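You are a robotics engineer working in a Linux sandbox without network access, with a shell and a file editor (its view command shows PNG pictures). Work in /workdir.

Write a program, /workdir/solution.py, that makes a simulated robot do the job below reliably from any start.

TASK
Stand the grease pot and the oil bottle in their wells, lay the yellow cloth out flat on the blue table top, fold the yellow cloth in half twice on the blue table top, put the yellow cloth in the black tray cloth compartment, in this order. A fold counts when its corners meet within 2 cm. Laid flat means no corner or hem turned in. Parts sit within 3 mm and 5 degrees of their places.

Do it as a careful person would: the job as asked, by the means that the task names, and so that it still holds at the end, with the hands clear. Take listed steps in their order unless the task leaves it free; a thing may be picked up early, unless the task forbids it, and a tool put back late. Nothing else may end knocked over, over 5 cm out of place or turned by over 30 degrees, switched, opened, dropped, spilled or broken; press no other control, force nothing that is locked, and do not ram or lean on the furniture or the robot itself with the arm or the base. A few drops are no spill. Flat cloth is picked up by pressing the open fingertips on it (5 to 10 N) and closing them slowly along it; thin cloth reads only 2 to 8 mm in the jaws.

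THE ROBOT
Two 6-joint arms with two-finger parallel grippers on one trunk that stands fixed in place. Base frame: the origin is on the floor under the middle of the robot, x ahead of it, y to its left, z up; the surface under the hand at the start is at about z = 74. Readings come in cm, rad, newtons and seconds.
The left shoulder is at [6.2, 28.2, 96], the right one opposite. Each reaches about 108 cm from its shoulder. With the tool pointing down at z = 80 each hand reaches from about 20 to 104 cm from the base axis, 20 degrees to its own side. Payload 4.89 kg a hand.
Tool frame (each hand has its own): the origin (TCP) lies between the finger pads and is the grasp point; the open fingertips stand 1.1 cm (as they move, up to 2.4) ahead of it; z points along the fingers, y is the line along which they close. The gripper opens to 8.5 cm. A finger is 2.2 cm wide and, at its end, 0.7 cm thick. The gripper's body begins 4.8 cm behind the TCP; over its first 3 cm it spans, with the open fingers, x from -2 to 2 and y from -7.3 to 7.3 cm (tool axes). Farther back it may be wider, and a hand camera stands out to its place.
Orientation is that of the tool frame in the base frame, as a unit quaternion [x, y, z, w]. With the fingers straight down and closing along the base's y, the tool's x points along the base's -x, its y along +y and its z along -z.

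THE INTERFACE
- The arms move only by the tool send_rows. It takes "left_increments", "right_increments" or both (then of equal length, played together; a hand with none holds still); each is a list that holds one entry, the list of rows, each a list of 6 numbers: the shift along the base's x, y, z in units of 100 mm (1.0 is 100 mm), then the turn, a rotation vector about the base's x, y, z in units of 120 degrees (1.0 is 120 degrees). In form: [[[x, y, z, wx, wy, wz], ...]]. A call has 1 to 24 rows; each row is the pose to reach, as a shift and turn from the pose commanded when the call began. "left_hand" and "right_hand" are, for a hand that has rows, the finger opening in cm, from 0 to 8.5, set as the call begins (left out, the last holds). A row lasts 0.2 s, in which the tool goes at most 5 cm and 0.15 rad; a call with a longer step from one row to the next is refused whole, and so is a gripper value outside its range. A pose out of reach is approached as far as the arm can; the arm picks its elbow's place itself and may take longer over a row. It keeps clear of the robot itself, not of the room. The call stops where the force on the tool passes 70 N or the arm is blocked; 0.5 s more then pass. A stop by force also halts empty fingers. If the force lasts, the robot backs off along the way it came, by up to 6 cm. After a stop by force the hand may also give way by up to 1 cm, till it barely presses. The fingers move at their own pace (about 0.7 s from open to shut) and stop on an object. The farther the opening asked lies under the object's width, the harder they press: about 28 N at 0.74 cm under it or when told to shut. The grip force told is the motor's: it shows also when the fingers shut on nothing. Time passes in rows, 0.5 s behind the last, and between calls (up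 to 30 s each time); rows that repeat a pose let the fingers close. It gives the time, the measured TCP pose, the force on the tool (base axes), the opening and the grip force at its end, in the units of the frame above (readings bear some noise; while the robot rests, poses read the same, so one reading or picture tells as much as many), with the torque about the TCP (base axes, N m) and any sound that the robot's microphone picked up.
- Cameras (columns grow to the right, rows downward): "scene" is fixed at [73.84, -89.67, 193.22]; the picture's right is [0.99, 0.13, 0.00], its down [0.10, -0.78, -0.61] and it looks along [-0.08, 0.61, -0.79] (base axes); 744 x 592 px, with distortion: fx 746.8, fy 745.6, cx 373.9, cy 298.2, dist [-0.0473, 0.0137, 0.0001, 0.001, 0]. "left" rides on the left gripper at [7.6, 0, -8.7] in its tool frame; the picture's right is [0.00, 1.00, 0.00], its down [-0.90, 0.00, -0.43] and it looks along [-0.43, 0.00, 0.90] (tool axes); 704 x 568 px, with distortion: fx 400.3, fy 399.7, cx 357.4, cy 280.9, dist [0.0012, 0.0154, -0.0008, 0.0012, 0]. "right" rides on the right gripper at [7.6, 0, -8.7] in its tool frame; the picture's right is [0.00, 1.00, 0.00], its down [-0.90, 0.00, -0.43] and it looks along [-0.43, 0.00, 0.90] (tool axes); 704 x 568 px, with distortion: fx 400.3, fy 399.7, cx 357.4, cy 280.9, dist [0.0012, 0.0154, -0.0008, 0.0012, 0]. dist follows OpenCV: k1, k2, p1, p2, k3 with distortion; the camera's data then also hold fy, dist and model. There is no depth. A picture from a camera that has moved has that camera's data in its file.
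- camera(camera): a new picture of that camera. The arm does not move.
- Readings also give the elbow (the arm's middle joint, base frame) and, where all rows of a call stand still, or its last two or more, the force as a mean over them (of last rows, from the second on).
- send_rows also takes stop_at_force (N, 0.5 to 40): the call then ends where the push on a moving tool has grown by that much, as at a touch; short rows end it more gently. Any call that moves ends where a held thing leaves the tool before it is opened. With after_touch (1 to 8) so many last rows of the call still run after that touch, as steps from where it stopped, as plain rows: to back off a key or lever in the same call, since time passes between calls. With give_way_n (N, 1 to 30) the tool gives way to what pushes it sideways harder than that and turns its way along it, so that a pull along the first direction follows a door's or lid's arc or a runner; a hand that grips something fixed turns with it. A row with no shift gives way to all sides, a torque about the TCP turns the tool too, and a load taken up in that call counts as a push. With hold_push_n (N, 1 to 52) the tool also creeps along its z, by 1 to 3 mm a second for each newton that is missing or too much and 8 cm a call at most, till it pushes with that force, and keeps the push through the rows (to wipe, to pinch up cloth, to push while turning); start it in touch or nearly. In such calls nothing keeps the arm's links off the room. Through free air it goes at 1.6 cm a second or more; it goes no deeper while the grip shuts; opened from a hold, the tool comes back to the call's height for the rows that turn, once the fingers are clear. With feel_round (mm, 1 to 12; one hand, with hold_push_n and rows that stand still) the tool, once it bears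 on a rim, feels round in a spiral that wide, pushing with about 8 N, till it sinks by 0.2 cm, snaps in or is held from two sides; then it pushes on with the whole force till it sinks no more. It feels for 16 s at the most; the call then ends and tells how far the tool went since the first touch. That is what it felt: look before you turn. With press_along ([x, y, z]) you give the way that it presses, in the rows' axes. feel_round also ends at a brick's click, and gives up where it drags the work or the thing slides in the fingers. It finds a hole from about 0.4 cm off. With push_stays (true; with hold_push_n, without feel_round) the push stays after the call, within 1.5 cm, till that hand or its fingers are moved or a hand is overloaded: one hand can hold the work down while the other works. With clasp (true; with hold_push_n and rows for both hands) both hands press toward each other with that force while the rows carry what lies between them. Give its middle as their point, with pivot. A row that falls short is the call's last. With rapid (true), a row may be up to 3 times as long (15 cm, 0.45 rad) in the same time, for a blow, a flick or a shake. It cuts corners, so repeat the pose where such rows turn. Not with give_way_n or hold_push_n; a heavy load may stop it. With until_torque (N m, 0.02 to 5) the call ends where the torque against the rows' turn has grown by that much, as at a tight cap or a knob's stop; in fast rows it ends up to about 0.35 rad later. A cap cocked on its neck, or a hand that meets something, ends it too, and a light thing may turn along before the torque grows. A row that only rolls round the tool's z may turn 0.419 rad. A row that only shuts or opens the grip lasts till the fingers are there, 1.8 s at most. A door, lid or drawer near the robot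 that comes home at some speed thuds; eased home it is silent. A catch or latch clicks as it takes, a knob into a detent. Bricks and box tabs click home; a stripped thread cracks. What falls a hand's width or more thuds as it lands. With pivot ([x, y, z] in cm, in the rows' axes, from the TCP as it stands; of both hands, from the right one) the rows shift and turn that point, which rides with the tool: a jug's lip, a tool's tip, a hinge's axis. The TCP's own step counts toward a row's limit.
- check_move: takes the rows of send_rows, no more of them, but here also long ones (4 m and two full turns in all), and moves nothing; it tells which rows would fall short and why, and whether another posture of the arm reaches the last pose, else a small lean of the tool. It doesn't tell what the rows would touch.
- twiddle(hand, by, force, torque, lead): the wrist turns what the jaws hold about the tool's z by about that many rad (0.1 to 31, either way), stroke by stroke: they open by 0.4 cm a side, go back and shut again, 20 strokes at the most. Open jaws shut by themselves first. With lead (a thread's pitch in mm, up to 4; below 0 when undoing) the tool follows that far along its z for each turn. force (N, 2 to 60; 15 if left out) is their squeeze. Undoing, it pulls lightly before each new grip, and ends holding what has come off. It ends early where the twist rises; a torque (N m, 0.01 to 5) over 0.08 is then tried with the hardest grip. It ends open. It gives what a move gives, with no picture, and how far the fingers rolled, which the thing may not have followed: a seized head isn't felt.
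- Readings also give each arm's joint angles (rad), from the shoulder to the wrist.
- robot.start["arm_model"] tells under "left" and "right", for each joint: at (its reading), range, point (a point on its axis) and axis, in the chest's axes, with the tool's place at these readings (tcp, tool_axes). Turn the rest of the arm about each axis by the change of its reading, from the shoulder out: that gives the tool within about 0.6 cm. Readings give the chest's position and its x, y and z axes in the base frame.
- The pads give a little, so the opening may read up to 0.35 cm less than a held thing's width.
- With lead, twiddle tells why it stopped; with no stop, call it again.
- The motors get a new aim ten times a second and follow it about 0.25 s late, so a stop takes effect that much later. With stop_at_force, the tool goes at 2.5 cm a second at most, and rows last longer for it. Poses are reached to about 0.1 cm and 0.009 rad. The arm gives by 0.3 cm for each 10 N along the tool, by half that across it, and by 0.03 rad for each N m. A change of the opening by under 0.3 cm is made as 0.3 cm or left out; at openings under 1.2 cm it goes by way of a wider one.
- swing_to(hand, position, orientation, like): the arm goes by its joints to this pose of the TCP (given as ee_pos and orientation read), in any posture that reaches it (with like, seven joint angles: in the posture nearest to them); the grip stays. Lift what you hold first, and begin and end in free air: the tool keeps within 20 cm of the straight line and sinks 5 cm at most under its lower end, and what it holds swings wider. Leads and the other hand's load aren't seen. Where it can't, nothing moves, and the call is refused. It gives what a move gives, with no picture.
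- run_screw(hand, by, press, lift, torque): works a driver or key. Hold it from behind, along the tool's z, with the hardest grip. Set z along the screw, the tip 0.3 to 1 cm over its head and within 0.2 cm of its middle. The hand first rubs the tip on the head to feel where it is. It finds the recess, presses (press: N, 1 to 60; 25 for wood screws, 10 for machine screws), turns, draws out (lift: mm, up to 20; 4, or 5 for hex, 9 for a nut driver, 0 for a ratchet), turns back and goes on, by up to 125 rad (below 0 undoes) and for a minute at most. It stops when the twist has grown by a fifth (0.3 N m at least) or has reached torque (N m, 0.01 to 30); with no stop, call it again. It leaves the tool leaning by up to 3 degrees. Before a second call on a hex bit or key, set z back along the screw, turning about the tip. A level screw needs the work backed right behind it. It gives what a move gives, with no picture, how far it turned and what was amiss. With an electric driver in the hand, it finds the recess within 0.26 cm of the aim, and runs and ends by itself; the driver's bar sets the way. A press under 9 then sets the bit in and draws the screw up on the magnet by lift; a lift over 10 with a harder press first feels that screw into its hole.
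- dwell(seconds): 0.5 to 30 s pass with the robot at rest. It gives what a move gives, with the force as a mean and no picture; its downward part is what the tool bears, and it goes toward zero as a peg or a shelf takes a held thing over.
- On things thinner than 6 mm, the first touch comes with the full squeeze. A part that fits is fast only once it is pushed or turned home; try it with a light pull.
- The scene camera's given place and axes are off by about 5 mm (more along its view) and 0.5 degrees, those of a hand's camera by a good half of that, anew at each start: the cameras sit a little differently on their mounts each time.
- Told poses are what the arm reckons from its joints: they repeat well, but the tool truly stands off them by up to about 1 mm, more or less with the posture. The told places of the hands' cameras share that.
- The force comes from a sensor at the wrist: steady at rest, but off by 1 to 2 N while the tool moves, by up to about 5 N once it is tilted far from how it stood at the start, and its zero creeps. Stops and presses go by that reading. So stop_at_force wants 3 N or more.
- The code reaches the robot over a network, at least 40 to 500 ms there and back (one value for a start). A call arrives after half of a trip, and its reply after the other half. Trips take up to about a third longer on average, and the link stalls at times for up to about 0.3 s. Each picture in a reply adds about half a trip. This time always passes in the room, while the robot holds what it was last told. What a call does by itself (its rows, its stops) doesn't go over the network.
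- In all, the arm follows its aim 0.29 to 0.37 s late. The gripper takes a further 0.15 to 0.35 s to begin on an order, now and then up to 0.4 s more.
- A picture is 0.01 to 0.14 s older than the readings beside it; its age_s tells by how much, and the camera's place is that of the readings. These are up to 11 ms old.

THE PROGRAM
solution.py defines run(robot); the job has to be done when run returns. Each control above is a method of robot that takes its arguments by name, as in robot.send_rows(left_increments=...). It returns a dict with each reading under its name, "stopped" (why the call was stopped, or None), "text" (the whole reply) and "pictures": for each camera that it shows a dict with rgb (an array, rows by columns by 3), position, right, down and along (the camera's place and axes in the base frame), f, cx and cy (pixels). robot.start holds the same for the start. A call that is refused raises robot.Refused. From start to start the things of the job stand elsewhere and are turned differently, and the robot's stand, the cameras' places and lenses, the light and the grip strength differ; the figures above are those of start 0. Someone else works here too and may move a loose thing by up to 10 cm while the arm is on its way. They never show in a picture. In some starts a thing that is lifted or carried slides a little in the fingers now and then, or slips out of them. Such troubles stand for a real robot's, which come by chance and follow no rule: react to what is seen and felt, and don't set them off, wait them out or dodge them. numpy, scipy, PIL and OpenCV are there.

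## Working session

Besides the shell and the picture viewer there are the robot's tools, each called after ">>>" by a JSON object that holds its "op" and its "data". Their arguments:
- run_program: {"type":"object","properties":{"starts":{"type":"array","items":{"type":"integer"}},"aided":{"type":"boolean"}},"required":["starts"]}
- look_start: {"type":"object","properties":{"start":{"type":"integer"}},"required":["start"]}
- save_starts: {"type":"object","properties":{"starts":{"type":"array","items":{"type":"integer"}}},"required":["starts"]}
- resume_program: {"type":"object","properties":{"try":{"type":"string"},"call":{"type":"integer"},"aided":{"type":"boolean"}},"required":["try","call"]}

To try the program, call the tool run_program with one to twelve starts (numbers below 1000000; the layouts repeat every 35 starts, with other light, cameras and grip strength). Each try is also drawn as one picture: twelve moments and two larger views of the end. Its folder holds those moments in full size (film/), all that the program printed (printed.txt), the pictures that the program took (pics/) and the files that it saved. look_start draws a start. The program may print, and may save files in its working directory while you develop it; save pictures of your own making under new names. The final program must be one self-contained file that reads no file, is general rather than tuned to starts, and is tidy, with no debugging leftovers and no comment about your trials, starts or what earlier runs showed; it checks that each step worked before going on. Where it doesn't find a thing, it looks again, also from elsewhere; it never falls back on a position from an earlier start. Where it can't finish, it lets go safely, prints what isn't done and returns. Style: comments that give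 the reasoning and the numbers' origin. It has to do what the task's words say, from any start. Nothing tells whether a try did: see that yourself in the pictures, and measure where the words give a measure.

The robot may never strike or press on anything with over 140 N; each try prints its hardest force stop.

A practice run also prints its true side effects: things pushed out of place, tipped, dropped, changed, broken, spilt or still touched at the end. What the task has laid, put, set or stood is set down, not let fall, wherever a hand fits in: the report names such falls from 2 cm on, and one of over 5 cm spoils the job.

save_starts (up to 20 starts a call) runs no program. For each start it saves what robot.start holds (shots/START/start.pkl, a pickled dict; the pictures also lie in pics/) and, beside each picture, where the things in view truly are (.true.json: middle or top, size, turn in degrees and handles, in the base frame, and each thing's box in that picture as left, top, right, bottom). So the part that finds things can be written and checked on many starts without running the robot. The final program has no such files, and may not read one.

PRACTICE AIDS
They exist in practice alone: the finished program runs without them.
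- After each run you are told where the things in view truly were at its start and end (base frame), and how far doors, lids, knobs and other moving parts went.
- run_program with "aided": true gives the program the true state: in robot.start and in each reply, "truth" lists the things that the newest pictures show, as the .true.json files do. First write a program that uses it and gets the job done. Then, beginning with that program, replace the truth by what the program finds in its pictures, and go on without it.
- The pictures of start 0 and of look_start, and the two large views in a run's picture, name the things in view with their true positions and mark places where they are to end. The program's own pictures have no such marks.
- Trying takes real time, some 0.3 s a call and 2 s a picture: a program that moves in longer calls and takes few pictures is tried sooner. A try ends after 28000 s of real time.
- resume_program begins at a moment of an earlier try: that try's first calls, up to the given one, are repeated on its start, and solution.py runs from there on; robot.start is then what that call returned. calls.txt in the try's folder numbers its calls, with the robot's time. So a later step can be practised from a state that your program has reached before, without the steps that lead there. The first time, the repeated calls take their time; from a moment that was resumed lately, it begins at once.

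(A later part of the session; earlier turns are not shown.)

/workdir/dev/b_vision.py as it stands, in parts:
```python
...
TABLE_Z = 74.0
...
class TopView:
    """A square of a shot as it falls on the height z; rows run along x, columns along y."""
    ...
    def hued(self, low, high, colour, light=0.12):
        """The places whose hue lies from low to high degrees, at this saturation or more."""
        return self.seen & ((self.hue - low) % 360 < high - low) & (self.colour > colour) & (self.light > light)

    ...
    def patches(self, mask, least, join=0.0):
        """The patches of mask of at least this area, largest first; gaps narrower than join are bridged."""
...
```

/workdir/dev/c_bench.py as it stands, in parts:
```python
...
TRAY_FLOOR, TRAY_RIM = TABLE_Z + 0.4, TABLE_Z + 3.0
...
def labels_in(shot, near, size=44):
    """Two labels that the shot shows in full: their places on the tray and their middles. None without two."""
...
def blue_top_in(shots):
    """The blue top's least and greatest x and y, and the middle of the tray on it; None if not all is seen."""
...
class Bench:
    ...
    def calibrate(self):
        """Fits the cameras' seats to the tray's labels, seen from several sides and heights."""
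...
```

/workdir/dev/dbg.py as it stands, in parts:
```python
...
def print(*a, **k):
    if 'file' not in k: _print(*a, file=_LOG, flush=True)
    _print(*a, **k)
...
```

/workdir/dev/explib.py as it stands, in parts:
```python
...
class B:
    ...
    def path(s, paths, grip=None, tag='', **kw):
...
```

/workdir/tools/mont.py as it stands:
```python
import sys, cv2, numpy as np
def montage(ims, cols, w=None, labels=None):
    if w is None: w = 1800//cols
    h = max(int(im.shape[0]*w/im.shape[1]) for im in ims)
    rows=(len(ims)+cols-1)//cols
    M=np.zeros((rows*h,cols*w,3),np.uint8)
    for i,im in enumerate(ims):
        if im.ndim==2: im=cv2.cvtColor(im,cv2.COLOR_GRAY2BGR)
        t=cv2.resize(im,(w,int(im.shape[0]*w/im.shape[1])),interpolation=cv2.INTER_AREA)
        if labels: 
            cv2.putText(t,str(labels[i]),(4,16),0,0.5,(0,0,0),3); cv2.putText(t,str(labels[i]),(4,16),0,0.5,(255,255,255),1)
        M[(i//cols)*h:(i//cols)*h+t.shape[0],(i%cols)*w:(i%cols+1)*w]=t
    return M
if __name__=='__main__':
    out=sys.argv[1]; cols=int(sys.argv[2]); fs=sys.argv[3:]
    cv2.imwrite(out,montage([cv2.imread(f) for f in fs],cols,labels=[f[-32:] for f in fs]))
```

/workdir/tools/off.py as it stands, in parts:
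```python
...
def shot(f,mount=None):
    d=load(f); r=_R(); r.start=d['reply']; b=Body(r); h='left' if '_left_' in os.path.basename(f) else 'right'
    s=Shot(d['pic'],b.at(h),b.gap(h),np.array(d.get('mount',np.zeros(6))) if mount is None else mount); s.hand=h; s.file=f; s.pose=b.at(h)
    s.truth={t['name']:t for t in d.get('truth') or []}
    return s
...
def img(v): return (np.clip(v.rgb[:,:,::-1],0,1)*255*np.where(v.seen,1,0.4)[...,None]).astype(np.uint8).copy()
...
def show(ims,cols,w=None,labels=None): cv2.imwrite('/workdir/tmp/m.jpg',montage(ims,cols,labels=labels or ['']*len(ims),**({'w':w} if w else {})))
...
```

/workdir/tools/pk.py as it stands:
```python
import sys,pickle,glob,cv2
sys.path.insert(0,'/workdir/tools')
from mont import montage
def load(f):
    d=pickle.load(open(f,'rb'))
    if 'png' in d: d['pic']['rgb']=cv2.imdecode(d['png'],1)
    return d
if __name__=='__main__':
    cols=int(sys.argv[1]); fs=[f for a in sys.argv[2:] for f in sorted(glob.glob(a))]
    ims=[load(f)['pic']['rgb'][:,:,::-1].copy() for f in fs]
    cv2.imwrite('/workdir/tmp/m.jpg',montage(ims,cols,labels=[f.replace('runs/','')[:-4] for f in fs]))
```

```bash
cd /workdir && cat dev/c_bench.py; cat runs/068_start829/log.txt | head -30; cat runs/068_start829/printed.txt | tail; ls runs/068_start829 runs/068_start829/pics
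```

```text
# ---------------------------------------------------------------------------
# The bench: the blue top, the tray on it, and how the cameras truly sit.
# The tray's measures were taken from top views; x runs from its wells to its
# cloth compartment, and the origin is the middle of its CLOTH label.
# ---------------------------------------------------------------------------

TOP_SIZE = np.array([69.0, 72.4])
TRAY_FLOOR, TRAY_RIM = TABLE_Z + 0.4, TABLE_Z + 3.0
TRAY_LOW, TRAY_HIGH = np.array([-17.7, -10.75]), np.array([11.3, 10.75])
COMPARTMENT = np.array([21.6, 20.6])
TRAY_AIM = (-7.2, 3.8)  # where a camera looks to see the labels


class Label(NamedTuple):
    place: tuple
    length: float
    width: float


CLOTH_LABEL = Label((0.0, 0.0), 7.05, 2.05)
GREASE_LABEL = Label((-14.35, 7.62), 4.45, 1.5)
OIL_LABEL = Label((-14.33, -8.26), 2.95, 1.6)


class Tray:
    def __init__(self, origin, turn):
        self.origin, self.turn = origin, turn
        self.axes = np.array([towards(turn), left_of(towards(turn))])

    @classmethod
    def from_labels(cls, places, middles):
        """The second label, next to the wells, gives the place; both give the turn."""
        turn = wrap(heading(middles[1] - middles[0]) - heading(places[1] - places[0]))
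        return cls(middles[1] - cls(np.zeros(2), turn).point(places[1]), turn)

    def point(self, xy):
        return self.origin + np.asarray(xy) @ self.axes

    def local(self, xy):
        return (np.asarray(xy) - self.origin) @ self.axes.T

    def outside(self, xy):
        """How far outside the tray the points xy lie."""
        return np.max(np.maximum(TRAY_LOW - self.local(xy), self.local(xy) - TRAY_HIGH), axis=-1)

    def inside(self, xy):
        """How far inside the cloth compartment they lie."""
        return np.min(COMPARTMENT / 2 - np.abs(self.local(xy)), axis=-1)


def labels_in(shot, near, size=44):
    """Two labels that the shot shows in full: their places on the tray and their middles. None without two."""
    view = TopView(shot, near, size, TRAY_FLOOR, 16)
    ground = cv2.morphologyEx(cv2.blur(view.light, (5, 5)), cv2.MORPH_OPEN, np.ones((53, 53), np.uint8))
    slips = [slip for contrast in (1.6, 2.2)  # glare on the tray passes the first
             for slip in view.patches(view.seen & (view.colour < 0.3) & (view.light > contrast * ground), 3, join=0.3)]

    def like(label):
        """Till the camera's seat is known, lengths may be off by 4 in 100."""
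        return [slip for slip in slips if slip.whole and abs(slip.width - label.width) < 0.25
                and abs(slip.length - label.length) < 0.15 + 0.04 * label.length]

    for labels in ((CLOTH_LABEL, GREASE_LABEL), (OIL_LABEL, GREASE_LABEL), (CLOTH_LABEL, OIL_LABEL)):
        places = np.array([label.place for label in labels])
        for pair in itertools.product(*map(like, labels)):
            middles = np.array([slip.box.mean(0) for slip in pair])
            along = Tray.from_labels(places, middles).axes[0]
            crosswise = all(np.ptp(slip.box @ along) < slip.width + 0.5 for slip in pair)
            if crosswise and abs(dist(*middles) / dist(*places) - 1) < 0.06:
                return places, middles
    return None


def fit_mounts(sightings):
    """Each camera's true seat, the tray, and the worst misfit, from labels seen from several sides.

    A seat is off by about 0.25 cm and 0.005 rad (robot data); an arm by 0.05 cm.
    """
    pixels = [shot.pixels(np.column_stack([middles, [TRAY_FLOOR] * 2])) for _, shot, (_, middles) in sightings]
    usual = np.tile([0.25, 0.25, 0.45, 0.005, 0.005, 0.005], 2)

    def unpack(guess):
        return dict(zip(HANDS, (guess[:12] * usual).reshape(2, 6))), Tray(guess[12:14], guess[14])

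    def misfit(guess):
        (mounts, tray), errors = unpack(guess), [guess[:12]]
        for (hand, shot, (places, _)), seen in zip(sightings, pixels):
            shot.remount(mounts[hand])
            errors.append((shot.on_level(seen, TRAY_FLOOR) - tray.point(places)).ravel() / 0.05)
        return np.concatenate(errors)

    first = Tray.from_labels(*sightings[0][2])
    best = least_squares(misfit, np.r_[np.zeros(12), first.origin, first.turn], loss="soft_l1").x
    return *unpack(best), np.abs(misfit(best)[12:]).max() * 0.05


def blue_top_in(shots):
    """The blue top's least and greatest x and y, and the middle of the tray on it; None if not all is seen."""
    views = [TopView(shot, (70, -10), 130, TABLE_Z, 4) for shot in shots]
    blue_votes = 0
    for view in views:
        # Against the top's own colourfulness, since a camera's cast can tint greys blue.
        bluish, chroma = view.hued(185, 230, 0.1), view.colour * view.light
        blue_votes = blue_votes + (bluish & (chroma > (0.35 * np.percentile(chroma[bluish], 80) if bluish.any() else 1)))
    voters = np.sum([view.seen for view in views], axis=0)
    blue = blue_votes > voters / 2.5
    tops = view.patches(cv2.morphologyEx(blue.astype(np.uint8), cv2.MORPH_OPEN, np.ones((11, 11), np.uint8)), 1500)
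    if not tops:
        return None
    low, high = tops[0].outline.min(0), tops[0].outline.max(0)
    if np.abs(high - low - TOP_SIZE).max() > 3:
        return None
    cloth = np.any([view.yellow() & (view.light > 0.4) for view in views], axis=0)
    rest = (voters > 0) & view.within(low, high) & ~blue & ~cloth
    trays = view.patches(cv2.morphologyEx(rest.astype(np.uint8), cv2.MORPH_OPEN, disc(10)), 300)
    return (low, high, trays[0].middle) if trays else None


# Out of the other arm's way and of its camera's sight.
PARK = {hand: pose((35, 52 * SIDE[hand]), TABLE_Z + 38, 0.3 * SIDE[hand]) for hand in HANDS}
TRAVEL_Z = TABLE_Z + 12  # over the tallest thing on the top, the bottle in its well


def other(hand):
    return HANDS[hand == "left"]


class Bench:
    """What the robot knows of the room, and the moves through free air that depend on it."""

    def __init__(self, body):
        self.body = body
        self.mounts = {hand: np.zeros(6) for hand in HANDS}
        self.low = self.high = self.tray = None
        self.posts = {}  # upright things by name: (xy, radius, top)

    def room(self, hand, p, gap=None, but=None):
        """The least gap between an arm at pose p and the room; with gap, its fingers count too."""
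        balls = Arm(hand, p).balls()
        least = min(np.min(self.high[0] - balls[:, 0] - balls[:, 3]), np.min(balls[:, 2] - balls[:, 3] - TABLE_Z))
        if gap is not None:
            balls = np.vstack([balls, fingers_at(p, gap)])
        balls[balls[:, 3] >= 5, 3] += 1.5  # the joints' housings are drums, whose rims may catch on a small thing
        blocks = [(np.linalg.norm(balls[:, :2] - xy, axis=1) - radius, top)
                  for name, (xy, radius, top) in self.posts.items() if name != but]
        walls = np.maximum(self.tray.outside(balls[:, :2]), self.tray.inside(balls[:, :2]))
        for aside, top in blocks + [(walls, TRAY_RIM)]:
            least = min(least, np.min(np.hypot(np.maximum(aside, 0), np.maximum(balls[:, 2] - top, 0)) - balls[:, 3]))
        return float(least)

    def ways_to(self, goals):
        """Each hand's poses up, across and down to its goal, and the least gap between the arms on the way."""
        ways = {}
        for hand in HANDS:
            now = self.body.at(hand)
            ends = [raised(p, max(TRAVEL_Z - p[2], 0)) for p in (now, goals.get(hand, now))]
            across = [within_reach(hand, p) for p in between(*ends, 8)[:-1]]
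            ways[hand] = [ends[0], *across, ends[1], goals[hand]] if hand in goals else [now] * 10
        return {hand: ways[hand] for hand in goals}, min(map(clearance, ways["left"], ways["right"]))

    def travel(self, goals, jaws=None):
        """Takes empty hands to their goals. Where the arms would meet, they first go aside."""
        if self.ways_to(goals)[1] < 1.5:
            for hand in sorted(HANDS, key=lambda hand: hand in goals):
                if hand not in goals or self.ways_to(goals)[1] < 1.5:
                    self.body.follow(self.ways_to({hand: PARK[hand]})[0])
        if not self.body.follow(self.ways_to(goals)[0], jaws=jaws) and not self.body.move(goals, 2, jaws):
            raise Trouble("an arm is held up on its way")

    def shoot(self, hand):
        return Shot(self.body.picture(hand), self.body.at(hand), self.body.gap(hand), self.mounts[hand])

    def look(self, hand, xy, height, yaw=0.0, slant=(0.0, 0.0)):
        self.travel({hand: viewpoint(hand, xy, height, yaw, slant), other(hand): PARK[other(hand)]}, {hand: OPEN})
        return self.shoot(hand)

    def nearer(self, xy):
        return min(HANDS, key=lambda hand: dist(xy, ARM_FOOT[:2] * [1, SIDE[hand]]))

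    def survey(self):
        """Finds the blue top from high up, with more views till all of it is seen; gives the tray's rough middle."""
        shots = []
        for x, spread in ((39, 26), (60, 24), (34, 38), (72, 36)):
            self.travel({hand: viewpoint(hand, (x, spread * SIDE[hand] - 6), 62) for hand in HANDS}, dict.fromkeys(HANDS, OPEN))
            shots += [self.shoot(hand) for hand in HANDS]
            found = blue_top_in(shots)
            if found:
                self.low, self.high, tray_middle = found
                return tray_middle
        raise Trouble("the blue top with the tray is not to be seen")

    def calibrate(self):
        """Fits the cameras' seats to the tray's labels, seen from several sides and heights."""
        for _ in range(3):
            near, sightings = self.survey(), []
            for hand in HANDS:
                bearing = Arm(hand, pose(near, TRAVEL_Z)).bearing
                for turn, height in ((-1.9, 34), (-0.8, 46), (0.0, 30), (0.9, 42), (1.9, 32)):
                    shot = self.look(hand, near, height, bearing + turn)
                    labels = labels_in(shot, near)
                    if labels is not None:
                        near = Tray.from_labels(*labels).point(TRAY_AIM)
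                        sightings.append((hand, shot, labels))
            if all(sum(seen[0] == hand for seen in sightings) >= 3 for hand in HANDS):
                mounts, tray, worst = fit_mounts(sightings)
                log('CALIB', len(sightings), tray.origin.round(2), round(tray.turn, 3), round(worst, 2), self.low.round(1), self.high.round(1))  # DEV
                if worst < 0.25:  # else the tray was moved meanwhile
                    self.mounts, self.tray = mounts, tray
                    return
        raise Trouble("the tray's labels are not to be made out")

    def find_tray(self, hand, yaw=0.0):
        """Measures the tray anew, since it stands loose; gives the shot."""
        near = self.tray.point(TRAY_AIM)
        for height, turn in ((30, 0), (42, 0), (48, 1.0), (48, -1.0)):
            shot = self.look(hand, near, height, turn or yaw)
            labels = labels_in(shot, near)
            if labels is not None:
                self.tray = Tray.from_labels(*labels)
                return shot
            if height == 42:
                near = self.survey()
        raise Trouble("the tray's labels are not to be made out")
   #1 [    3] t=2.4 n=8 {'left': 8.5, 'right': 8.5}  l [33.3, 19.94, 124.9, -0.0, 0.01, -0.0] F[-0.1, -0.1, -0.1] g8.51/0.1 | r [33.31, -32.01, 124.8, -0.0, 0.0, -0.0] F[-0.2, 0.5, 0.6] g8.51/0.0 
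   #2 PIC left survey-calibrate ([[70.8, -41.0, 74.3], [63.4, -35.2, 74.1], [66.4, -31.0, 76.7], [58.2, -46.9, 74.1]], 0.25, 80.4)
   #3 PIC right survey-calibrate ([[70.8, -41.0, 74.3], [63.4, -35.2, 74.1], [66.4, -31.0, 76.7], [58.2, -46.9, 74.1]], 0.25, 80.4)
   #4 [   13] t=8.2 n=23 {'left': 8.5}  l [49.49, -43.0, 97.25, -2.88, 0.21, -0.4] F[0.6, 0.0, -0.4] g8.51/0.1 | r [34.98, -52.02, 112.04, -0.3, -0.01, 0.01] F[0.5, 0.5, 0.6] g8.51/0.1 
   #5 PIC left calibrate ([[70.8, -41.0, 74.3], [63.4, -35.2, 74.1], [66.4, -31.0, 76.7], [58.2, -46.9, 74.1]], 0.25, 80.4)
   #6 [   20] t=11.1 n=9 {'left': 8.5}  l [47.78, -34.69, 112.04, -1.77, 0.18, -0.36] F[0.5, -0.4, -0.5] g8.51/0.1 | r [34.99, -52.03, 112.05, -0.3, 0.0, -0.0] F[-0.5, 1.0, 0.0] g8.51/0.1 
   #7 PIC left calibrate ([[70.8, -41.0, 74.3], [63.4, -35.2, 74.1], [66.4, -31.0, 76.7], [58.2, -46.9, 74.1]], 0.25, 80.4)
   #8 [   25] t=13.7 n=7 {'left': 8.5}  l [49.01, -42.85, 97.3, -0.98, 0.2, -0.4] F[0.6, -0.2, -0.3] g8.51/0.2 | r [35.02, -52.02, 111.96, -0.3, 0.0, -0.0] F[0.1, 0.6, 0.1] g8.51/0.0 
   #9 PIC left calibrate ([[70.8, -41.0, 74.3], [63.4, -35.2, 74.1], [66.4, -31.0, 76.7], [58.2, -46.9, 74.1]], 0.25, 80.4)
   #10 [   29] t=16.1 n=7 {'left': 8.5}  l [45.18, -40.24, 107.22, -0.08, 0.18, -0.36] F[0.5, -0.4, -0.5] g8.51/0.0 | r [34.99, -51.92, 111.94, -0.3, -0.0, -0.0] F[-0.2, 0.1, 0.2] g8.51/0.0 
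   #11 PIC left calibrate ([[70.8, -41.0, 74.3], [63.4, -35.2, 74.1], [66.4, -31.0, 76.7], [58.2, -46.9, 74.1]], 0.25, 80.4)
   #12 [   35] t=18.7 n=8 {'left': 8.5}  l [50.03, -44.06, 94.48, 0.92, 0.21, -0.4] F[0.5, -0.3, -0.2] g8.51/0.0 | r [34.99, -51.98, 112.07, -0.3, -0.0, -0.0] F[0.5, 0.2, -0.3] g8.51/0.1 
   #13 PIC left calibrate ([[70.8, -41.0, 74.3], [63.4, -35.2, 74.1], [66.4, -31.0, 76.7], [58.2, -46.9, 74.1]], 0.25, 80.4)
   #14 [   44] t=24.5 n=23 {'right': 8.5}  r [54.07, -53.36, 96.8, -2.4, 0.0, -0.0] F[-0.4, 0.4, 0.5] g8.51/0.1 | l [34.95, 51.95, 112.01, 0.3, 0.0, 0.0] F[0.3, -0.1, 0.1] g8.51/0.1 
   #15 PIC right calibrate ([[70.8, -41.0, 74.3], [63.4, -35.2, 74.1], [66.4, -31.0, 76.7], [58.2, -46.9, 74.1]], 0.25, 80.4)
   #16 [   48] t=27.3 n=9 {'right': 8.5}  r [53.72, -51.03, 108.83, -1.3, -0.0, -0.0] F[-0.2, 0.7, -0.1] g8.51/0.1 | l [35.05, 51.99, 112.03, 0.3, -0.0, 0.0] F[0.3, -0.3, 0.2] g8.51/0.1 
   #17 PIC right calibrate ([[70.8, -41.0, 74.3], [63.4, -35.2, 74.1], [66.4, -31.0, 76.7], [58.2, -46.9, 74.1]], 0.25, 80.4)
   #18 [   51] t=29.8 n=7 {'right': 8.5}  r [55.27, -53.63, 92.92, -0.5, 0.0, 0.0] F[-0.1, 0.0, 0.7] g8.51/0.0 | l [35.04, 52.06, 112.02, 0.3, -0.0, 0.0] F[0.5, -0.5, 0.4] g8.51/0.0 
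   #19 PIC right calibrate ([[70.8, -41.0, 74.3], [63.4, -35.2, 74.1], [66.4, -31.0, 76.7], [58.2, -46.9, 74.1]], 0.25, 80.4)
   #20 [   55] t=32.2 n=7 {'right': 8.5}  r [53.04, -53.69, 104.82, 0.4, 0.0, 0.0] F[-0.2, 0.7, -0.1] g8.51/0.0 | l [34.99, 52.03, 112.01, 0.3, -0.0, -0.01] F[0.4, -0.2, 0.0] g8.51/0.0 
   #21 PIC right calibrate ([[70.8, -41.0, 74.3], [63.4, -35.2, 74.1], [66.4, -31.0, 76.7], [58.2, -46.9, 74.1]], 0.25, 80.4)
   #22 [   60] t=34.9 n=8 {'right': 8.5}  r [54.39, -52.43, 94.88, 1.4, -0.01, 0.0] F[-0.1, 0.6, 0.8] g8.51/0.2 | l [34.96, 51.96, 112.01, 0.29, -0.0, 0.0] F[-0.1, 0.4, -0.3] g8.51/0.0 
   #23 PIC right calibrate ([[70.8, -41.0, 74.3], [63.4, -35.2, 74.1], [66.4, -31.0, 76.7], [58.2, -46.9, 74.1]], 0.25, 80.4)
   #24 [   66] t=38.1 n=11 {'left': 8.5, 'right': 8.5}  l [33.3, 19.99, 124.78, 0.0, 0.0, 0.0] F[0.0, 0.1, -0.1] g8.51/0.0 | r [33.3, -32.03, 124.8, -0.01, 0.0, -0.01] F[0.0, 0.6, 0.2] g8.51/0.1 
   #25 PIC left survey-calibrate ([[70.8, -41.0, 74.3], [63.4, -35.2, 74.1], [66.4, -31.0, 76.7], [58.2, -46.9, 74.1]], 0.25, 80.4)
   #26 PIC right survey-calibrate ([[70.8, -41.0, 74.3], [63.4, -35.2, 74.1], [66.4, -31.0, 76.7], [58.2, -46.9, 74.1]], 0.25, 80.4)
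   #27 [   75] t=43.9 n=23 {'left': 8.5}  l [49.72, -43.17, 97.26, -2.87, 0.2, -0.4] F[0.8, -0.2, -0.2] g8.51/0.1 | r [35.01, -52.02, 112.07, -0.3, -0.0, -0.0] F[0.0, 1.3, 0.3] g8.51/0.1 
   #28 PIC left calibrate ([[70.8, -41.0, 74.3], [63.4, -35.2, 74.1], [66.4, -31.0, 76.7], [58.2, -46.9, 74.1]], 0.25, 80.4)
   #29 [   80] t=46.7 n=9 {'left': 8.5}  l [47.78, -34.88, 112.13, -1.78, 0.18, -0.36] F[0.7, 0.0, -0.8] g8.51/0.1 | r [35.03, -51.96, 111.97, -0.3, -0.0, -0.0] F[-0.8, 0.4, 0.8] g8.51/0.0 
   #30 PIC left calibrate ([[70.8, -41.0, 74.3], [63.4, -35.2, 74.1], [66.4, -31.0, 76.7], [58.2, -46.9, 74.1]], 0.25, 80.4)
Stopped: the tray's labels are not to be made out.
Not done: stand the grease pot in its well; stand the oil bottle in its well; lay the cloth out flat; fold the cloth twice; put the cloth in its compartment.
runs/068_start829:
calls.txt
film
film.png
log.txt
p002_left_survey-calibrate.pkl
p003_right_survey-calibrate.pkl
p005_left_calibrate.pkl
p007_left_calibrate.pkl
p009_left_calibrate.pkl
p011_left_calibrate.pkl
p013_left_calibrate.pkl
p015_right_calibrate.pkl
p017_right_calibrate.pkl
p019_right_calibrate.pkl
p021_right_calibrate.pkl
p023_right_calibrate.pkl
p025_left_survey-calibrate.pkl
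p026_right_survey-calibrate.pkl
p028_left_calibrate.pkl
p030_left_calibrate.pkl
p032_left_calibrate.pkl
p034_left_calibrate.pkl
p036_left_calibrate.pkl
p038_right_calibrate.pkl
p040_right_calibrate.pkl
p042_right_calibrate.pkl
p044_right_calibrate.pkl
p046_right_calibrate.pkl
p048_left_survey-calibrate.pkl
p049_right_survey-calibrate.pkl
p051_left_calibrate.pkl
p053_left_calibrate.pkl
p055_left_calibrate.pkl
p057_left_calibrate.pkl
p059_left_calibrate.pkl
p061_right_calibrate.pkl
p063_right_calibrate.pkl
p065_right_calibrate.pkl
p067_right_calibrate.pkl
p069_right_calibrate.pkl
pics
printed.txt
solution.py

runs/068_start829/pics:
000_left.json
000_left.png
000_right.json
000_right.png
000_scene.json
000_scene.png
002_left.json
002_left.png
003_right.json
003_right.png
006_left.json
006_left.png
008_left.json
008_left.png
011_left.json
011_left.png
013_left.json
013_left.png
015_left.json
015_left.png
019_right.json
019_right.png
021_right.json
021_right.png
024_right.json
024_right.png
026_right.json
026_right.png
029_right.json
029_right.png
031_left.json
031_left.png
032_right.json
032_right.png
035_left.json
035_left.png
037_left.json
037_left.png
040_left.json
040_left.png
042_left.json
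042_left.png
045_left.json
045_left.png
048_right.json
048_right.png
050_right.json
050_right.png
053_right.json
053_right.png
055_right.json
055_right.png
058_right.json
058_right.png
060_left.json
060_left.png
061_right.json
061_right.png
064_left.json
064_left.png
066_left.json
066_left.png
069_left.json
069_left.png
071_left.json
071_left.png
074_left.json
074_left.png
077_right.json
077_right.png
079_right.json
079_right.png
082_right.json
082_right.png
084_right.json
084_right.png
086_right.json
086_right.png
```

```bash
cd /workdir && cat dev/b_vision.py dev/z_main.py tools/off.py tools/pick.py
```

```text
# ---------------------------------------------------------------------------
# Seeing. All measuring is done with the hands' cameras, in top views: pictures
# redrawn as they fall on a level plane of known height.
# ---------------------------------------------------------------------------

TABLE_Z = 74.0
CAMERA_AT = np.array([7.6, 0.0, -8.7])  # tool frame
SIGHT = unit([-0.21, 0.0, 0.98])        # middle of the picture's part above the fingers


def viewpoint(hand, xy, height, yaw=0.0, slant=(0.0, 0.0)):
    """A pose from which the hand's camera, so high over the table, looks at xy; slant is a lean of the hand."""
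    target = np.append(xy, TABLE_Z)
    outwards = unit(target[:2] - ARM_FOOT[:2] * [1, SIDE[hand]])
    for angle in np.arange(0, 0.9, 0.05):
        p = pose((0, 0), 0, yaw, slant + angle * outwards)
        tool = axes_of(p)
        ray = tool @ SIGHT
        p[:3] = target + ray * height / ray[2] - tool @ CAMERA_AT + TIP * tool[:, 2]
        if Arm(hand, p).stretch <= LONGEST - 1:
            break
    return p


class Shot:
    """A hand camera's picture with its geometry."""

    def __init__(self, picture, hand_pose, gap, mount):
        self.rgb = np.asarray(picture["rgb"], np.uint8)
        self.told_axes = np.array([picture["right"], picture["down"], picture["along"]], float)
        self.told_place = np.array(picture["position"], float)
        self.lens = np.array([[picture["f"], 0, picture["cx"]], [0, picture["fy"], picture["cy"]], [0, 0, 1]])
        self.distortion = np.array(picture["dist"], float)
        self.remount(mount)
        self.free = self.past_fingers(hand_pose, gap)

    def remount(self, mount):
        """Allows for the camera's true seat: a shift and a turn in its own axes."""
        self.place = self.told_place + mount[:3] @ self.told_axes
        self.axes = cv2.Rodrigues(mount[3:])[0] @ self.told_axes

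    def pixels(self, points):
        x, y, depth = np.moveaxis((np.asarray(points) - self.place) @ self.axes.T, -1, 0)
        x, y = (np.clip(v / np.maximum(depth, 1e-3), -3, 3) for v in (x, y))
        k1, k2, p1, p2, k3 = self.distortion
        r2 = x * x + y * y
        swell = 1 + r2 * (k1 + r2 * (k2 + r2 * k3))
        bent = np.stack([x * swell + 2 * p1 * x * y + p2 * (r2 + 2 * x * x),
                         y * swell + 2 * p2 * x * y + p1 * (r2 + 2 * y * y)], axis=-1)
        return bent * self.lens.diagonal()[:2] + self.lens[:2, 2]

    def on_level(self, pixels, z):
        """Where the pixels' rays meet the height z."""
        flat = cv2.undistortPoints(np.asarray(pixels, float).reshape(-1, 1, 2), self.lens, self.distortion)[:, 0]
        rays = np.column_stack([flat, np.ones(len(flat))]) @ self.axes
        return (self.place + rays * ((z - self.place[2]) / rays[:, 2:]))[:, :2]

    def past_fingers(self, hand_pose, gap):
        """The pixels that the hand itself does not cover, from slightly generous boxes round its parts."""
        inner = gap / 2 - 0.3
        parts = [[(x, y, z) for x in (-3.9, 3.9) for y in (-4.5, 4.5) for z in (-6.0, -8)]]
        for side in (-1, 1):
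            parts.append([(x, side * y, z) for x in (-1.4, 1.4) for y in (inner, inner + 1.8) for z in (2.6 - gap / 7, -3)])
            parts.append([(x, side * y, z) for x in (-2.0, 2.0) for y, z in
                          ((inner, -2.4), (inner + 2.2, -2.0), (7.2, -6), (2.0, -6))])
        free = np.ones(self.rgb.shape[:2], np.uint8)
        for corners in parts:
            outline = self.pixels(tcp_of(hand_pose) + np.array(corners) @ axes_of(hand_pose).T)
            cv2.fillConvexPoly(free, cv2.convexHull(outline.astype(np.int32)), 0)
        return free


class TopView:
    """A square of a shot as it falls on the height z; rows run along x, columns along y."""

    def __init__(self, shot, middle, size, z, scale):
        self.shot, self.z, self.scale = shot, z, scale
        self.origin = np.asarray(middle, float) - size / 2
        steps = np.arange(int(size * scale)) / scale
        x, y = np.meshgrid(self.origin[0] + steps, self.origin[1] + steps, indexing="ij")
        where = shot.pixels(np.dstack([x, y, np.full(x.shape, z)])).astype(np.float32)
        smooth = cv2.GaussianBlur(shot.rgb.astype(np.float32) / 255, (0, 0), 0.7)
        self.rgb = cv2.remap(smooth, where, None, cv2.INTER_LINEAR, borderMode=cv2.BORDER_REPLICATE)
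        self.seen = cv2.remap(shot.free, where, None, cv2.INTER_NEAREST) > 0
        self.hue, self.colour, self.light = cv2.split(cv2.cvtColor(self.rgb, cv2.COLOR_RGB2HSV))
        self.places = np.dstack([x, y])

    def hued(self, low, high, colour, light=0.12):
        """The places whose hue lies from low to high degrees, at this saturation or more."""
        return self.seen & ((self.hue - low) % 360 < high - low) & (self.colour > colour) & (self.light > light)

    def yellow(self):
        """The cloth's colour, which pales where the picture is over-exposed."""
        return self.hued(33, 68, 0.33, 0.15) | self.hued(42, 80, 0.13, 0.85)

    def within(self, low, high):
        return np.all((self.places > low) & (self.places < high), axis=2)

    def inside(self, patch, margin):
        """The places that lie inside the patch by this margin."""
        mask = np.zeros(self.seen.shape, np.uint8)
        cv2.fillPoly(mask, [np.round((patch.outline - self.origin) * self.scale)[:, ::-1].astype(np.int32)], 1)
        return cv2.erode(mask, disc(margin * self.scale)) > 0

    def patches(self, mask, least, join=0.0):
        """The patches of mask of at least this area, largest first; gaps narrower than join are bridged."""
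        mask = mask.astype(np.uint8)
        if join:
            mask = cv2.morphologyEx(mask, cv2.MORPH_CLOSE, disc(join / 2 * self.scale))
        hidden = cv2.dilate((~self.seen).astype(np.uint8), disc(2), borderValue=1)
        found = [Patch(self, self.origin + c[:, 0, ::-1] / self.scale, not hidden[c[:, 0, 1], c[:, 0, 0]].any())
                 for c in cv2.findContours(mask, cv2.RETR_EXTERNAL, cv2.CHAIN_APPROX_NONE)[0]
                 if cv2.contourArea(c) >= least * self.scale**2]
        return sorted(found, key=lambda patch: -patch.area)


def disc(radius):
    return cv2.getStructuringElement(cv2.MORPH_ELLIPSE, (2 * int(radius) + 1,) * 2)


class Patch:
    """An outline on the level of a top view; whole tells that none of it is out of sight."""

    def __init__(self, view, outline, whole):
        self.view, self.outline, self.whole = view, outline, whole
        self.points = self.outline.astype(np.float32)
        moments = cv2.moments(self.points)
        self.area = moments["m00"]
        self.middle = np.array([moments["m10"], moments["m01"]]) / max(self.area, 1e-9)
        self.box = cv2.boxPoints(cv2.minAreaRect(self.points)).astype(float)
        self.width, self.length = sorted(dist(self.box[1], corner) for corner in self.box[[0, 2]])

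    def depth_of(self, xy):
        """How far inside the outline xy lies."""
        return cv2.pointPolygonTest(self.points, (float(xy[0]), float(xy[1])), True)


# ---------------------------------------------------------------------------
# The job
# ---------------------------------------------------------------------------

CLOTH_STEPS = ("lay the cloth out flat", "fold the cloth twice", "put the cloth in its compartment")
LEEWAYS = (0, 0, 0.1, 0.2, 0.3, 0.4)  # on the corners' limits, one for each attempt; the last is the task's 2 cm


def hands_off(bench):
    """Sets down whatever is held, lets go, and takes the hands away."""
    body = bench.body
    loaded = [hand for hand in holding(body) if body.squeeze(hand) > 5]
    if loaded:
        body.move({hand: raised(body.at(hand), TABLE_Z + 1 - body.at(hand)[2]) for hand in loaded}, speed=0.5, stop_at_force=4)
    body.set_jaws({hand: body.gap(hand) + 1.5 for hand in HANDS})
    bench.travel(PARK)


def see_to_cloth(bench, undone):
    """Lays the cloth out, folds it and puts it away. What has gone wrong on the way is mended by starting over."""
    for attempt, leeway in enumerate(LEEWAYS):
        undone[:] = CLOTH_STEPS
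        try:
            cloth = lay_flat(bench, anew=attempt > 0)
            log('FLAT DONE'); order_of(cloth)  # DEV
            undone.pop(0)
            for halving in (FIRST, SECOND):
                cloth = fold_in_half(bench, cloth, halving, leeway)
            undone.pop(0)
            put_away(bench, cloth, leeway)
            undone.pop(0)
            return
        except Trouble as trouble:
            print(f"Attempt {attempt + 1} at the cloth has failed: {trouble}.")
            hands_off(bench)


def run(robot):
    bench, parts_undone, cloth_undone = Bench(Body(robot)), list(PARTS), list(CLOTH_STEPS)
    DEV['bench'] = bench  # DEV
    try:
        bench.calibrate()
        for part in PARTS:
            stand_in_well(bench, part)
            parts_undone.remove(part)
        log('PARTS DONE')  # DEV
        see_to_cloth(bench, cloth_undone)
        hand = bench.nearer(bench.tray.origin)
        parts_undone = [part for part in PARTS if not any(in_well(bench, hand, part, yaw) for yaw in (0, -1.3, 1.3))]
        for part in list(parts_undone):
            stand_in_well(bench, part)
            parts_undone.remove(part)
    except (Trouble, robot.Refused) as trouble:
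        print(f"Stopped: {trouble}.")
    try:
        hands_off(bench)
    except (Trouble, robot.Refused) as trouble:
        print(f"The hands could not be parked: {trouble}.")
    undone = [f"stand the {part.name} in its well" for part in parts_undone] + cloth_undone
    print("Not done: " + "; ".join(undone) + "." if undone else "The job is done.")
"offline: the program's parts, and saved pictures as Shots"
import sys,glob,pickle,os
sys.path.insert(0,'/workdir/tools')
from pk import load
from mont import montage
for _f in ('a_core','b_vision','c_bench','d_parts','e_cloth','f_fold'):
    if os.path.exists(f'/workdir/dev/{_f}.py'): exec(compile(open(f'/workdir/dev/{_f}.py').read(),_f,'exec'))
np.set_printoptions(precision=2,suppress=True,linewidth=200)
class _R: pass
def shot(f,mount=None):
    d=load(f); r=_R(); r.start=d['reply']; b=Body(r); h='left' if '_left_' in os.path.basename(f) else 'right'
    s=Shot(d['pic'],b.at(h),b.gap(h),np.array(d.get('mount',np.zeros(6))) if mount is None else mount); s.hand=h; s.file=f; s.pose=b.at(h)
    s.truth={t['name']:t for t in d.get('truth') or []}
    return s
def shots(g): return [shot(f) for f in sorted(glob.glob(g))]
def runs(n): return sorted(glob.glob(f'/workdir/runs/{n}_*'),key=lambda d:int(d.split('start')[-1].split('_')[0]))
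def img(v): return (np.clip(v.rgb[:,:,::-1],0,1)*255*np.where(v.seen,1,0.4)[...,None]).astype(np.uint8).copy()
def px(v,xy): return tuple(int(round(t)) for t in ((np.asarray(xy)[:2]-v.origin)*v.scale)[::-1])
def show(ims,cols,w=None,labels=None): cv2.imwrite('/workdir/tmp/m.jpg',montage(ims,cols,labels=labels or ['']*len(ims),**({'w':w} if w else {})))
TRUTH={}; DEV={}
def log(*a):
    if os.environ.get('V'): print('   ',*a)
def own_offsets(*a): return ''
def nearest_own(x): return None
def cloth_truth(): return None
def bench_of(f):
    d=load(f); b=Bench(None); b.low,b.high=d['bench']['low'],d['bench']['high']; t=d['bench']['tray']; b.tray=t and Tray(t['origin'],t['turn']); return b
def true_apart(*a): return ""
"pick.py COLS WIDTH run_start:call,call... : top views of these pictures (env SIZE, RAW), with the true corners"
exec(open('/workdir/tools/off.py').read())
cols,w=int(sys.argv[1]),int(sys.argv[2]); ims=[];lab=[]
for a in sys.argv[3:]:
    a,_,ns=a.partition(':')
    for n in ns.split(','):
        f=glob.glob(f'/workdir/runs/{a}/p{int(n):03d}_*.pkl')[0]
        s=shot(f); t=s.truth.get('yellow cloth')
        c=np.array(t['own_corners']) if t else np.zeros((0,3)); size=float(os.environ.get('SIZE',46))
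        if os.environ.get('RAW') or not t:
            im=s.rgb[:,:,::-1].copy(); P=lambda q:tuple(int(round(v)) for v in s.pixels(q))
        else:
            v=TopView(s,t['centre'][:2],size,74.3,w/size); im=img(v); P=lambda q:px(v,s.on_level(s.pixels(q),74.3)[0])
        for k,q in enumerate(c):
            cv2.circle(im,P(q),2,(0,0,255),1); cv2.putText(im,f'{k}',P(q+[-0.3,0.3,0]),0,0.35,(0,0,200),1)
        ims.append(im); lab.append(a.split('start')[-1]+' '+os.path.basename(f)[:5])
show(ims,cols,w=w,labels=lab)
```

```bash
cd /workdir && grep CALIB runs/068_start829/log.txt; cat > tmp/c1.py <<'E'
exec(open('/workdir/tools/off.py').read())
ims=[];lab=[]
for f in sorted(glob.glob('/workdir/runs/068_start829/p0[012]*calibrate.pkl'))[2:12]:
    s=shot(f); t=s.truth
    k=[k for k in t if 'tray' in k][0]
    near=np.array(t[k]['centre'][:2])
    r=labels_in(s,near)
    view=TopView(s,near,44,TRAY_FLOOR,16)
    ground = cv2.morphologyEx(cv2.blur(view.light, (5, 5)), cv2.MORPH_OPEN, np.ones((53, 53), np.uint8))
    for contrast in (1.6,2.2):
        print(os.path.basename(f)[:10], r is not None, contrast,[(round(p.length,2),round(p.width,2),p.whole) for p in view.patches(view.seen & (view.colour < 0.3) & (view.light > contrast * ground), 3, join=0.3)])
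    ims.append(img(view)); lab.append(os.path.basename(f)[:10])
show(ims,4,w=380,labels=lab)
E
python3 tmp/c1.py
```

```text
Traceback (most recent call last):
  File "/workdir/tmp/c1.py", line 6, in <module>
    near=np.array(t[k]['centre'][:2])
                  ~~~~^^^^^^^^^^
KeyError: 'centre'
```

View /workdir/tmp/m.jpg

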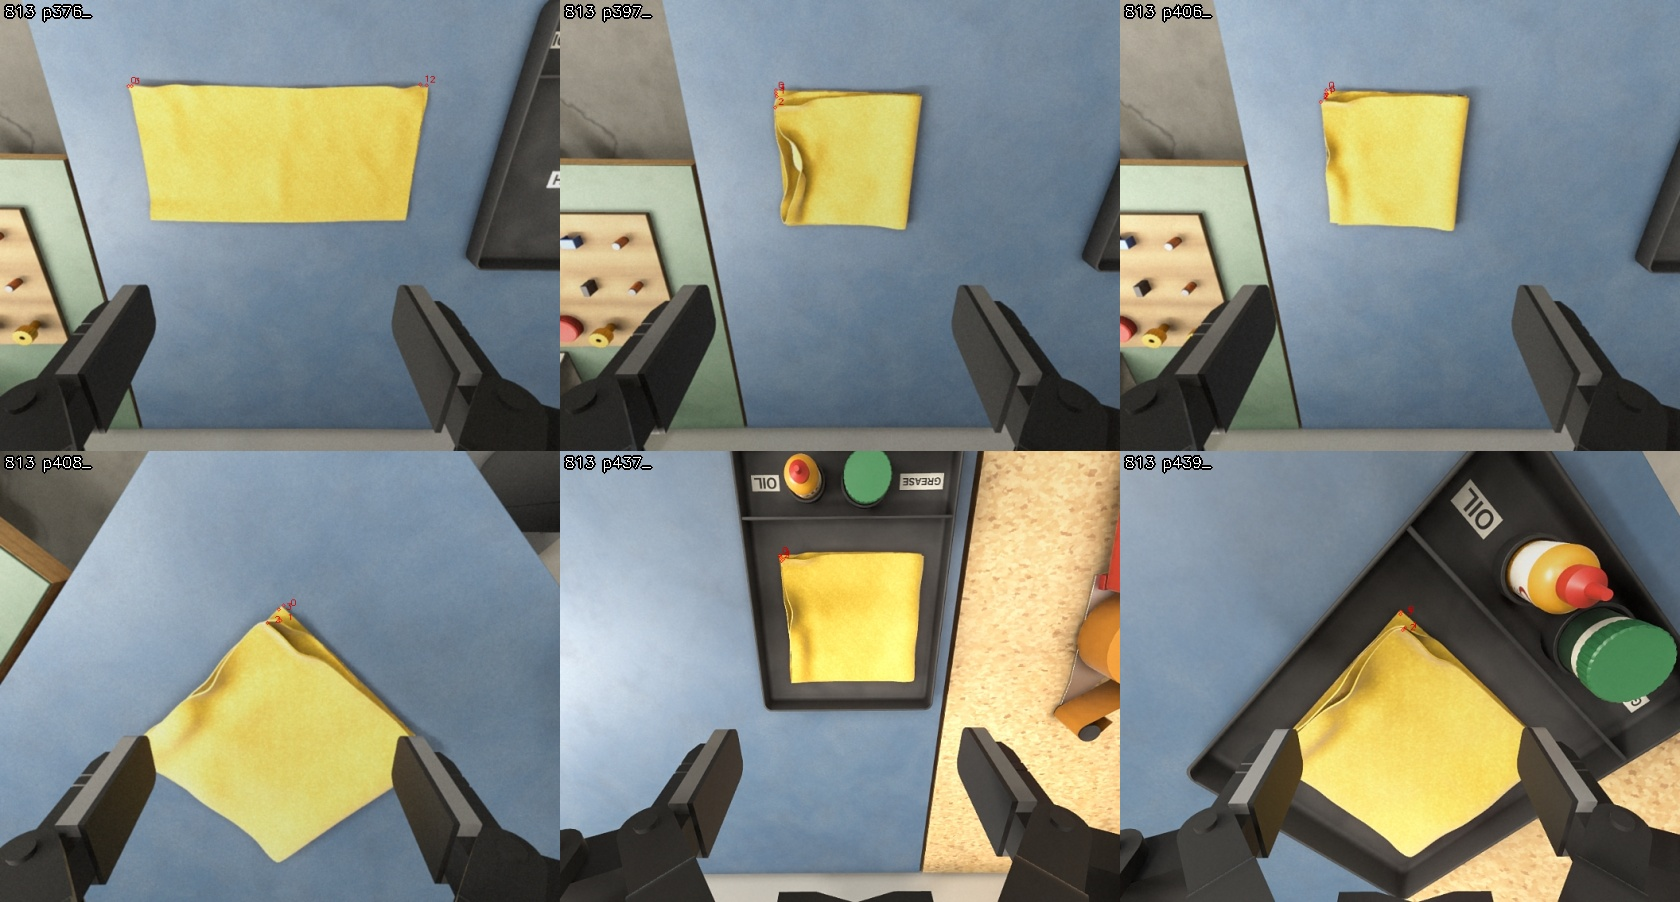

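```bash
cd /workdir && sed -i "s/near=np.array(t\[k\]\['centre'\]\[:2\])/near=np.array([v for kk,v in t[k].items() if kk in ('centre','top','middle','top_centre','position')][0][:2])/" tmp/c1.py && python3 - <<'E'
exec(open('/workdir/tools/off.py').read())
s=shot('/workdir/runs/068_start829/p005_left_calibrate.pkl'); print({k:v for k,v in s.truth.items() if 'tray' in k})
E
python3 tmp/c1.py
```

```text
{'black tray cloth compartment': {'name': 'black tray cloth compartment', 'top': [62.0, -7.8, 74.4], 'size': [20.6, 21.6], 'yaw': 90.0}, 'black tray': {'name': 'black tray', 'centre': [58.8, -7.8, 75.5], 'size': [21.5, 29.0, 3.0], 'yaw': -90.0, 'tilt': 0, 'foot_top_z': [74.0, 77.0]}}
p005_left_ False 1.6 []
p005_left_ False 2.2 []
p007_left_ False 1.6 []
p007_left_ False 2.2 []
p009_left_ False 1.6 []
p009_left_ False 2.2 []
p011_left_ False 1.6 []
p011_left_ False 2.2 []
p013_left_ False 1.6 []
p013_left_ False 2.2 []
p015_right False 1.6 []
p015_right False 2.2 []
p017_right False 1.6 []
p017_right False 2.2 []
p019_right False 1.6 []
p019_right False 2.2 []
p021_right False 1.6 [(7.31, 2.31, True)]
p021_right False 2.2 [(7.0, 2.06, True)]
p023_right False 1.6 [(10.22, 1.86, False), (2.99, 2.08, False)]
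p023_right False 2.2 []
```

```bash
cd /workdir && cat > tmp/c2.py <<'E'
exec(open('/workdir/tools/off.py').read())
ss=[shot(f) for f in sorted(glob.glob('/workdir/runs/068_start829/p00[23]*.pkl'))]
print(blue_top_in(ss))
views=[TopView(s,(70,-10),130,TABLE_Z,4) for s in ss]
blue_votes=0
for view in views:
    bluish, chroma = view.hued(185, 230, 0.1), view.colour * view.light
    blue_votes = blue_votes + (bluish & (chroma > (0.35 * np.percentile(chroma[bluish], 80) if bluish.any() else 1)))
voters = np.sum([view.seen for view in views], axis=0)
blue = blue_votes > voters / 2.5
show([img(v) for v in views]+[cv2.cvtColor((blue*255).astype(np.uint8),cv2.COLOR_GRAY2BGR)],3,w=500)
E
python3 tmp/c2.py
```

```text
(array([ 40.5, -66.5]), array([109.75,   6.25]), array([ 54.29, -53.14]))
```

View /workdir/tmp/m.jpg

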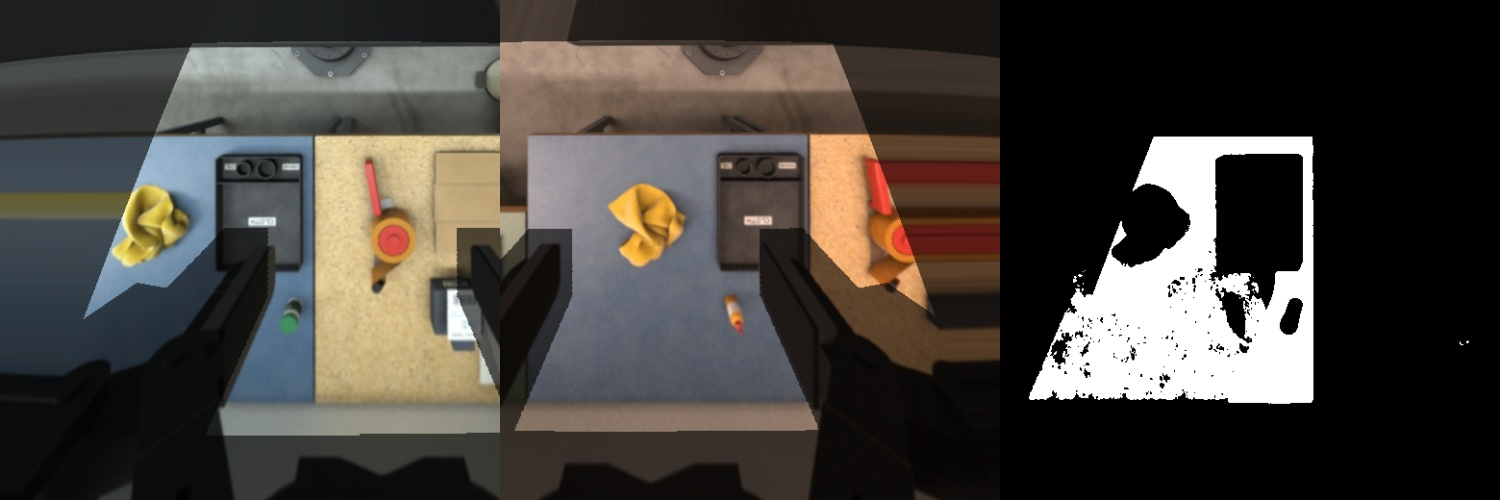

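```bash
cd /workdir && cat > tmp/c3.py <<'E'
exec(open('/workdir/tools/off.py').read())
seen={}
for f in sorted(glob.glob('/workdir/runs/*/p00[23]_*survey*.pkl')):
    st=f.split('start')[1].split('/')[0].split('_')[0]; h=os.path.basename(f).split('_')[1]
    if (st,h) in seen: continue
    try: s=shot(f)
    except Exception as e: continue
    t=s.truth
    if 'black tray' not in t: continue
    c=np.array(t['black tray']['centre'][:2])+[16,-23.5]
    v=TopView(s,c,60,TABLE_Z,3)
    m=v.seen&(v.hue>150)&(v.hue<290)&(v.light>0.2)
    y=v.seen&(v.hue>20)&(v.hue<80)&(v.colour>0.45)&(v.light>0.3)
    if m.sum()<500: continue
    seen[st,h]=(np.percentile(v.hue[m],[10,50,90]),np.percentile(v.colour[m],[10,50]),np.median(v.light[m]),np.percentile(v.hue[y],[10,50,90]) if y.sum()>300 else np.zeros(3))
L=sorted(seen.items(),key=lambda kv:kv[1][0][1])
print(len(L))
for k,v in L[:5]+L[-10:]: print(k,v)
E
python3 tmp/c3.py; grep -n "hued(\|\.hue\b" dev/[a-fz]_*.py
```

```text
0
dev/b_vision.py:87:        self.hue, self.colour, self.light = cv2.split(cv2.cvtColor(self.rgb, cv2.COLOR_RGB2HSV))
dev/b_vision.py:90:    def hued(self, low, high, colour, light=0.12):
dev/b_vision.py:92:        return self.seen & ((self.hue - low) % 360 < high - low) & (self.colour > colour) & (self.light > light)
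dev/b_vision.py:96:        return self.hued(33, 68, 0.33, 0.15) | self.hued(42, 80, 0.13, 0.85)
dev/c_bench.py:105:        bluish, chroma = view.hued(185, 230, 0.1), view.colour * view.light
dev/d_parts.py:40:    return [mark for mark in view.patches(view.hued(*part.mark), 1) if mark.whole and mark.length < 8
dev/d_parts.py:84:            score = score + cv2.filter2D(view.hued(*colour).astype(float), -1, pattern) / len(part.bands)
dev/e_cloth.py:41:    return np.sum(view.inside(cloth, margin) & view.hued(185, 230, 0.1)) < 5 * view.scale**2
```

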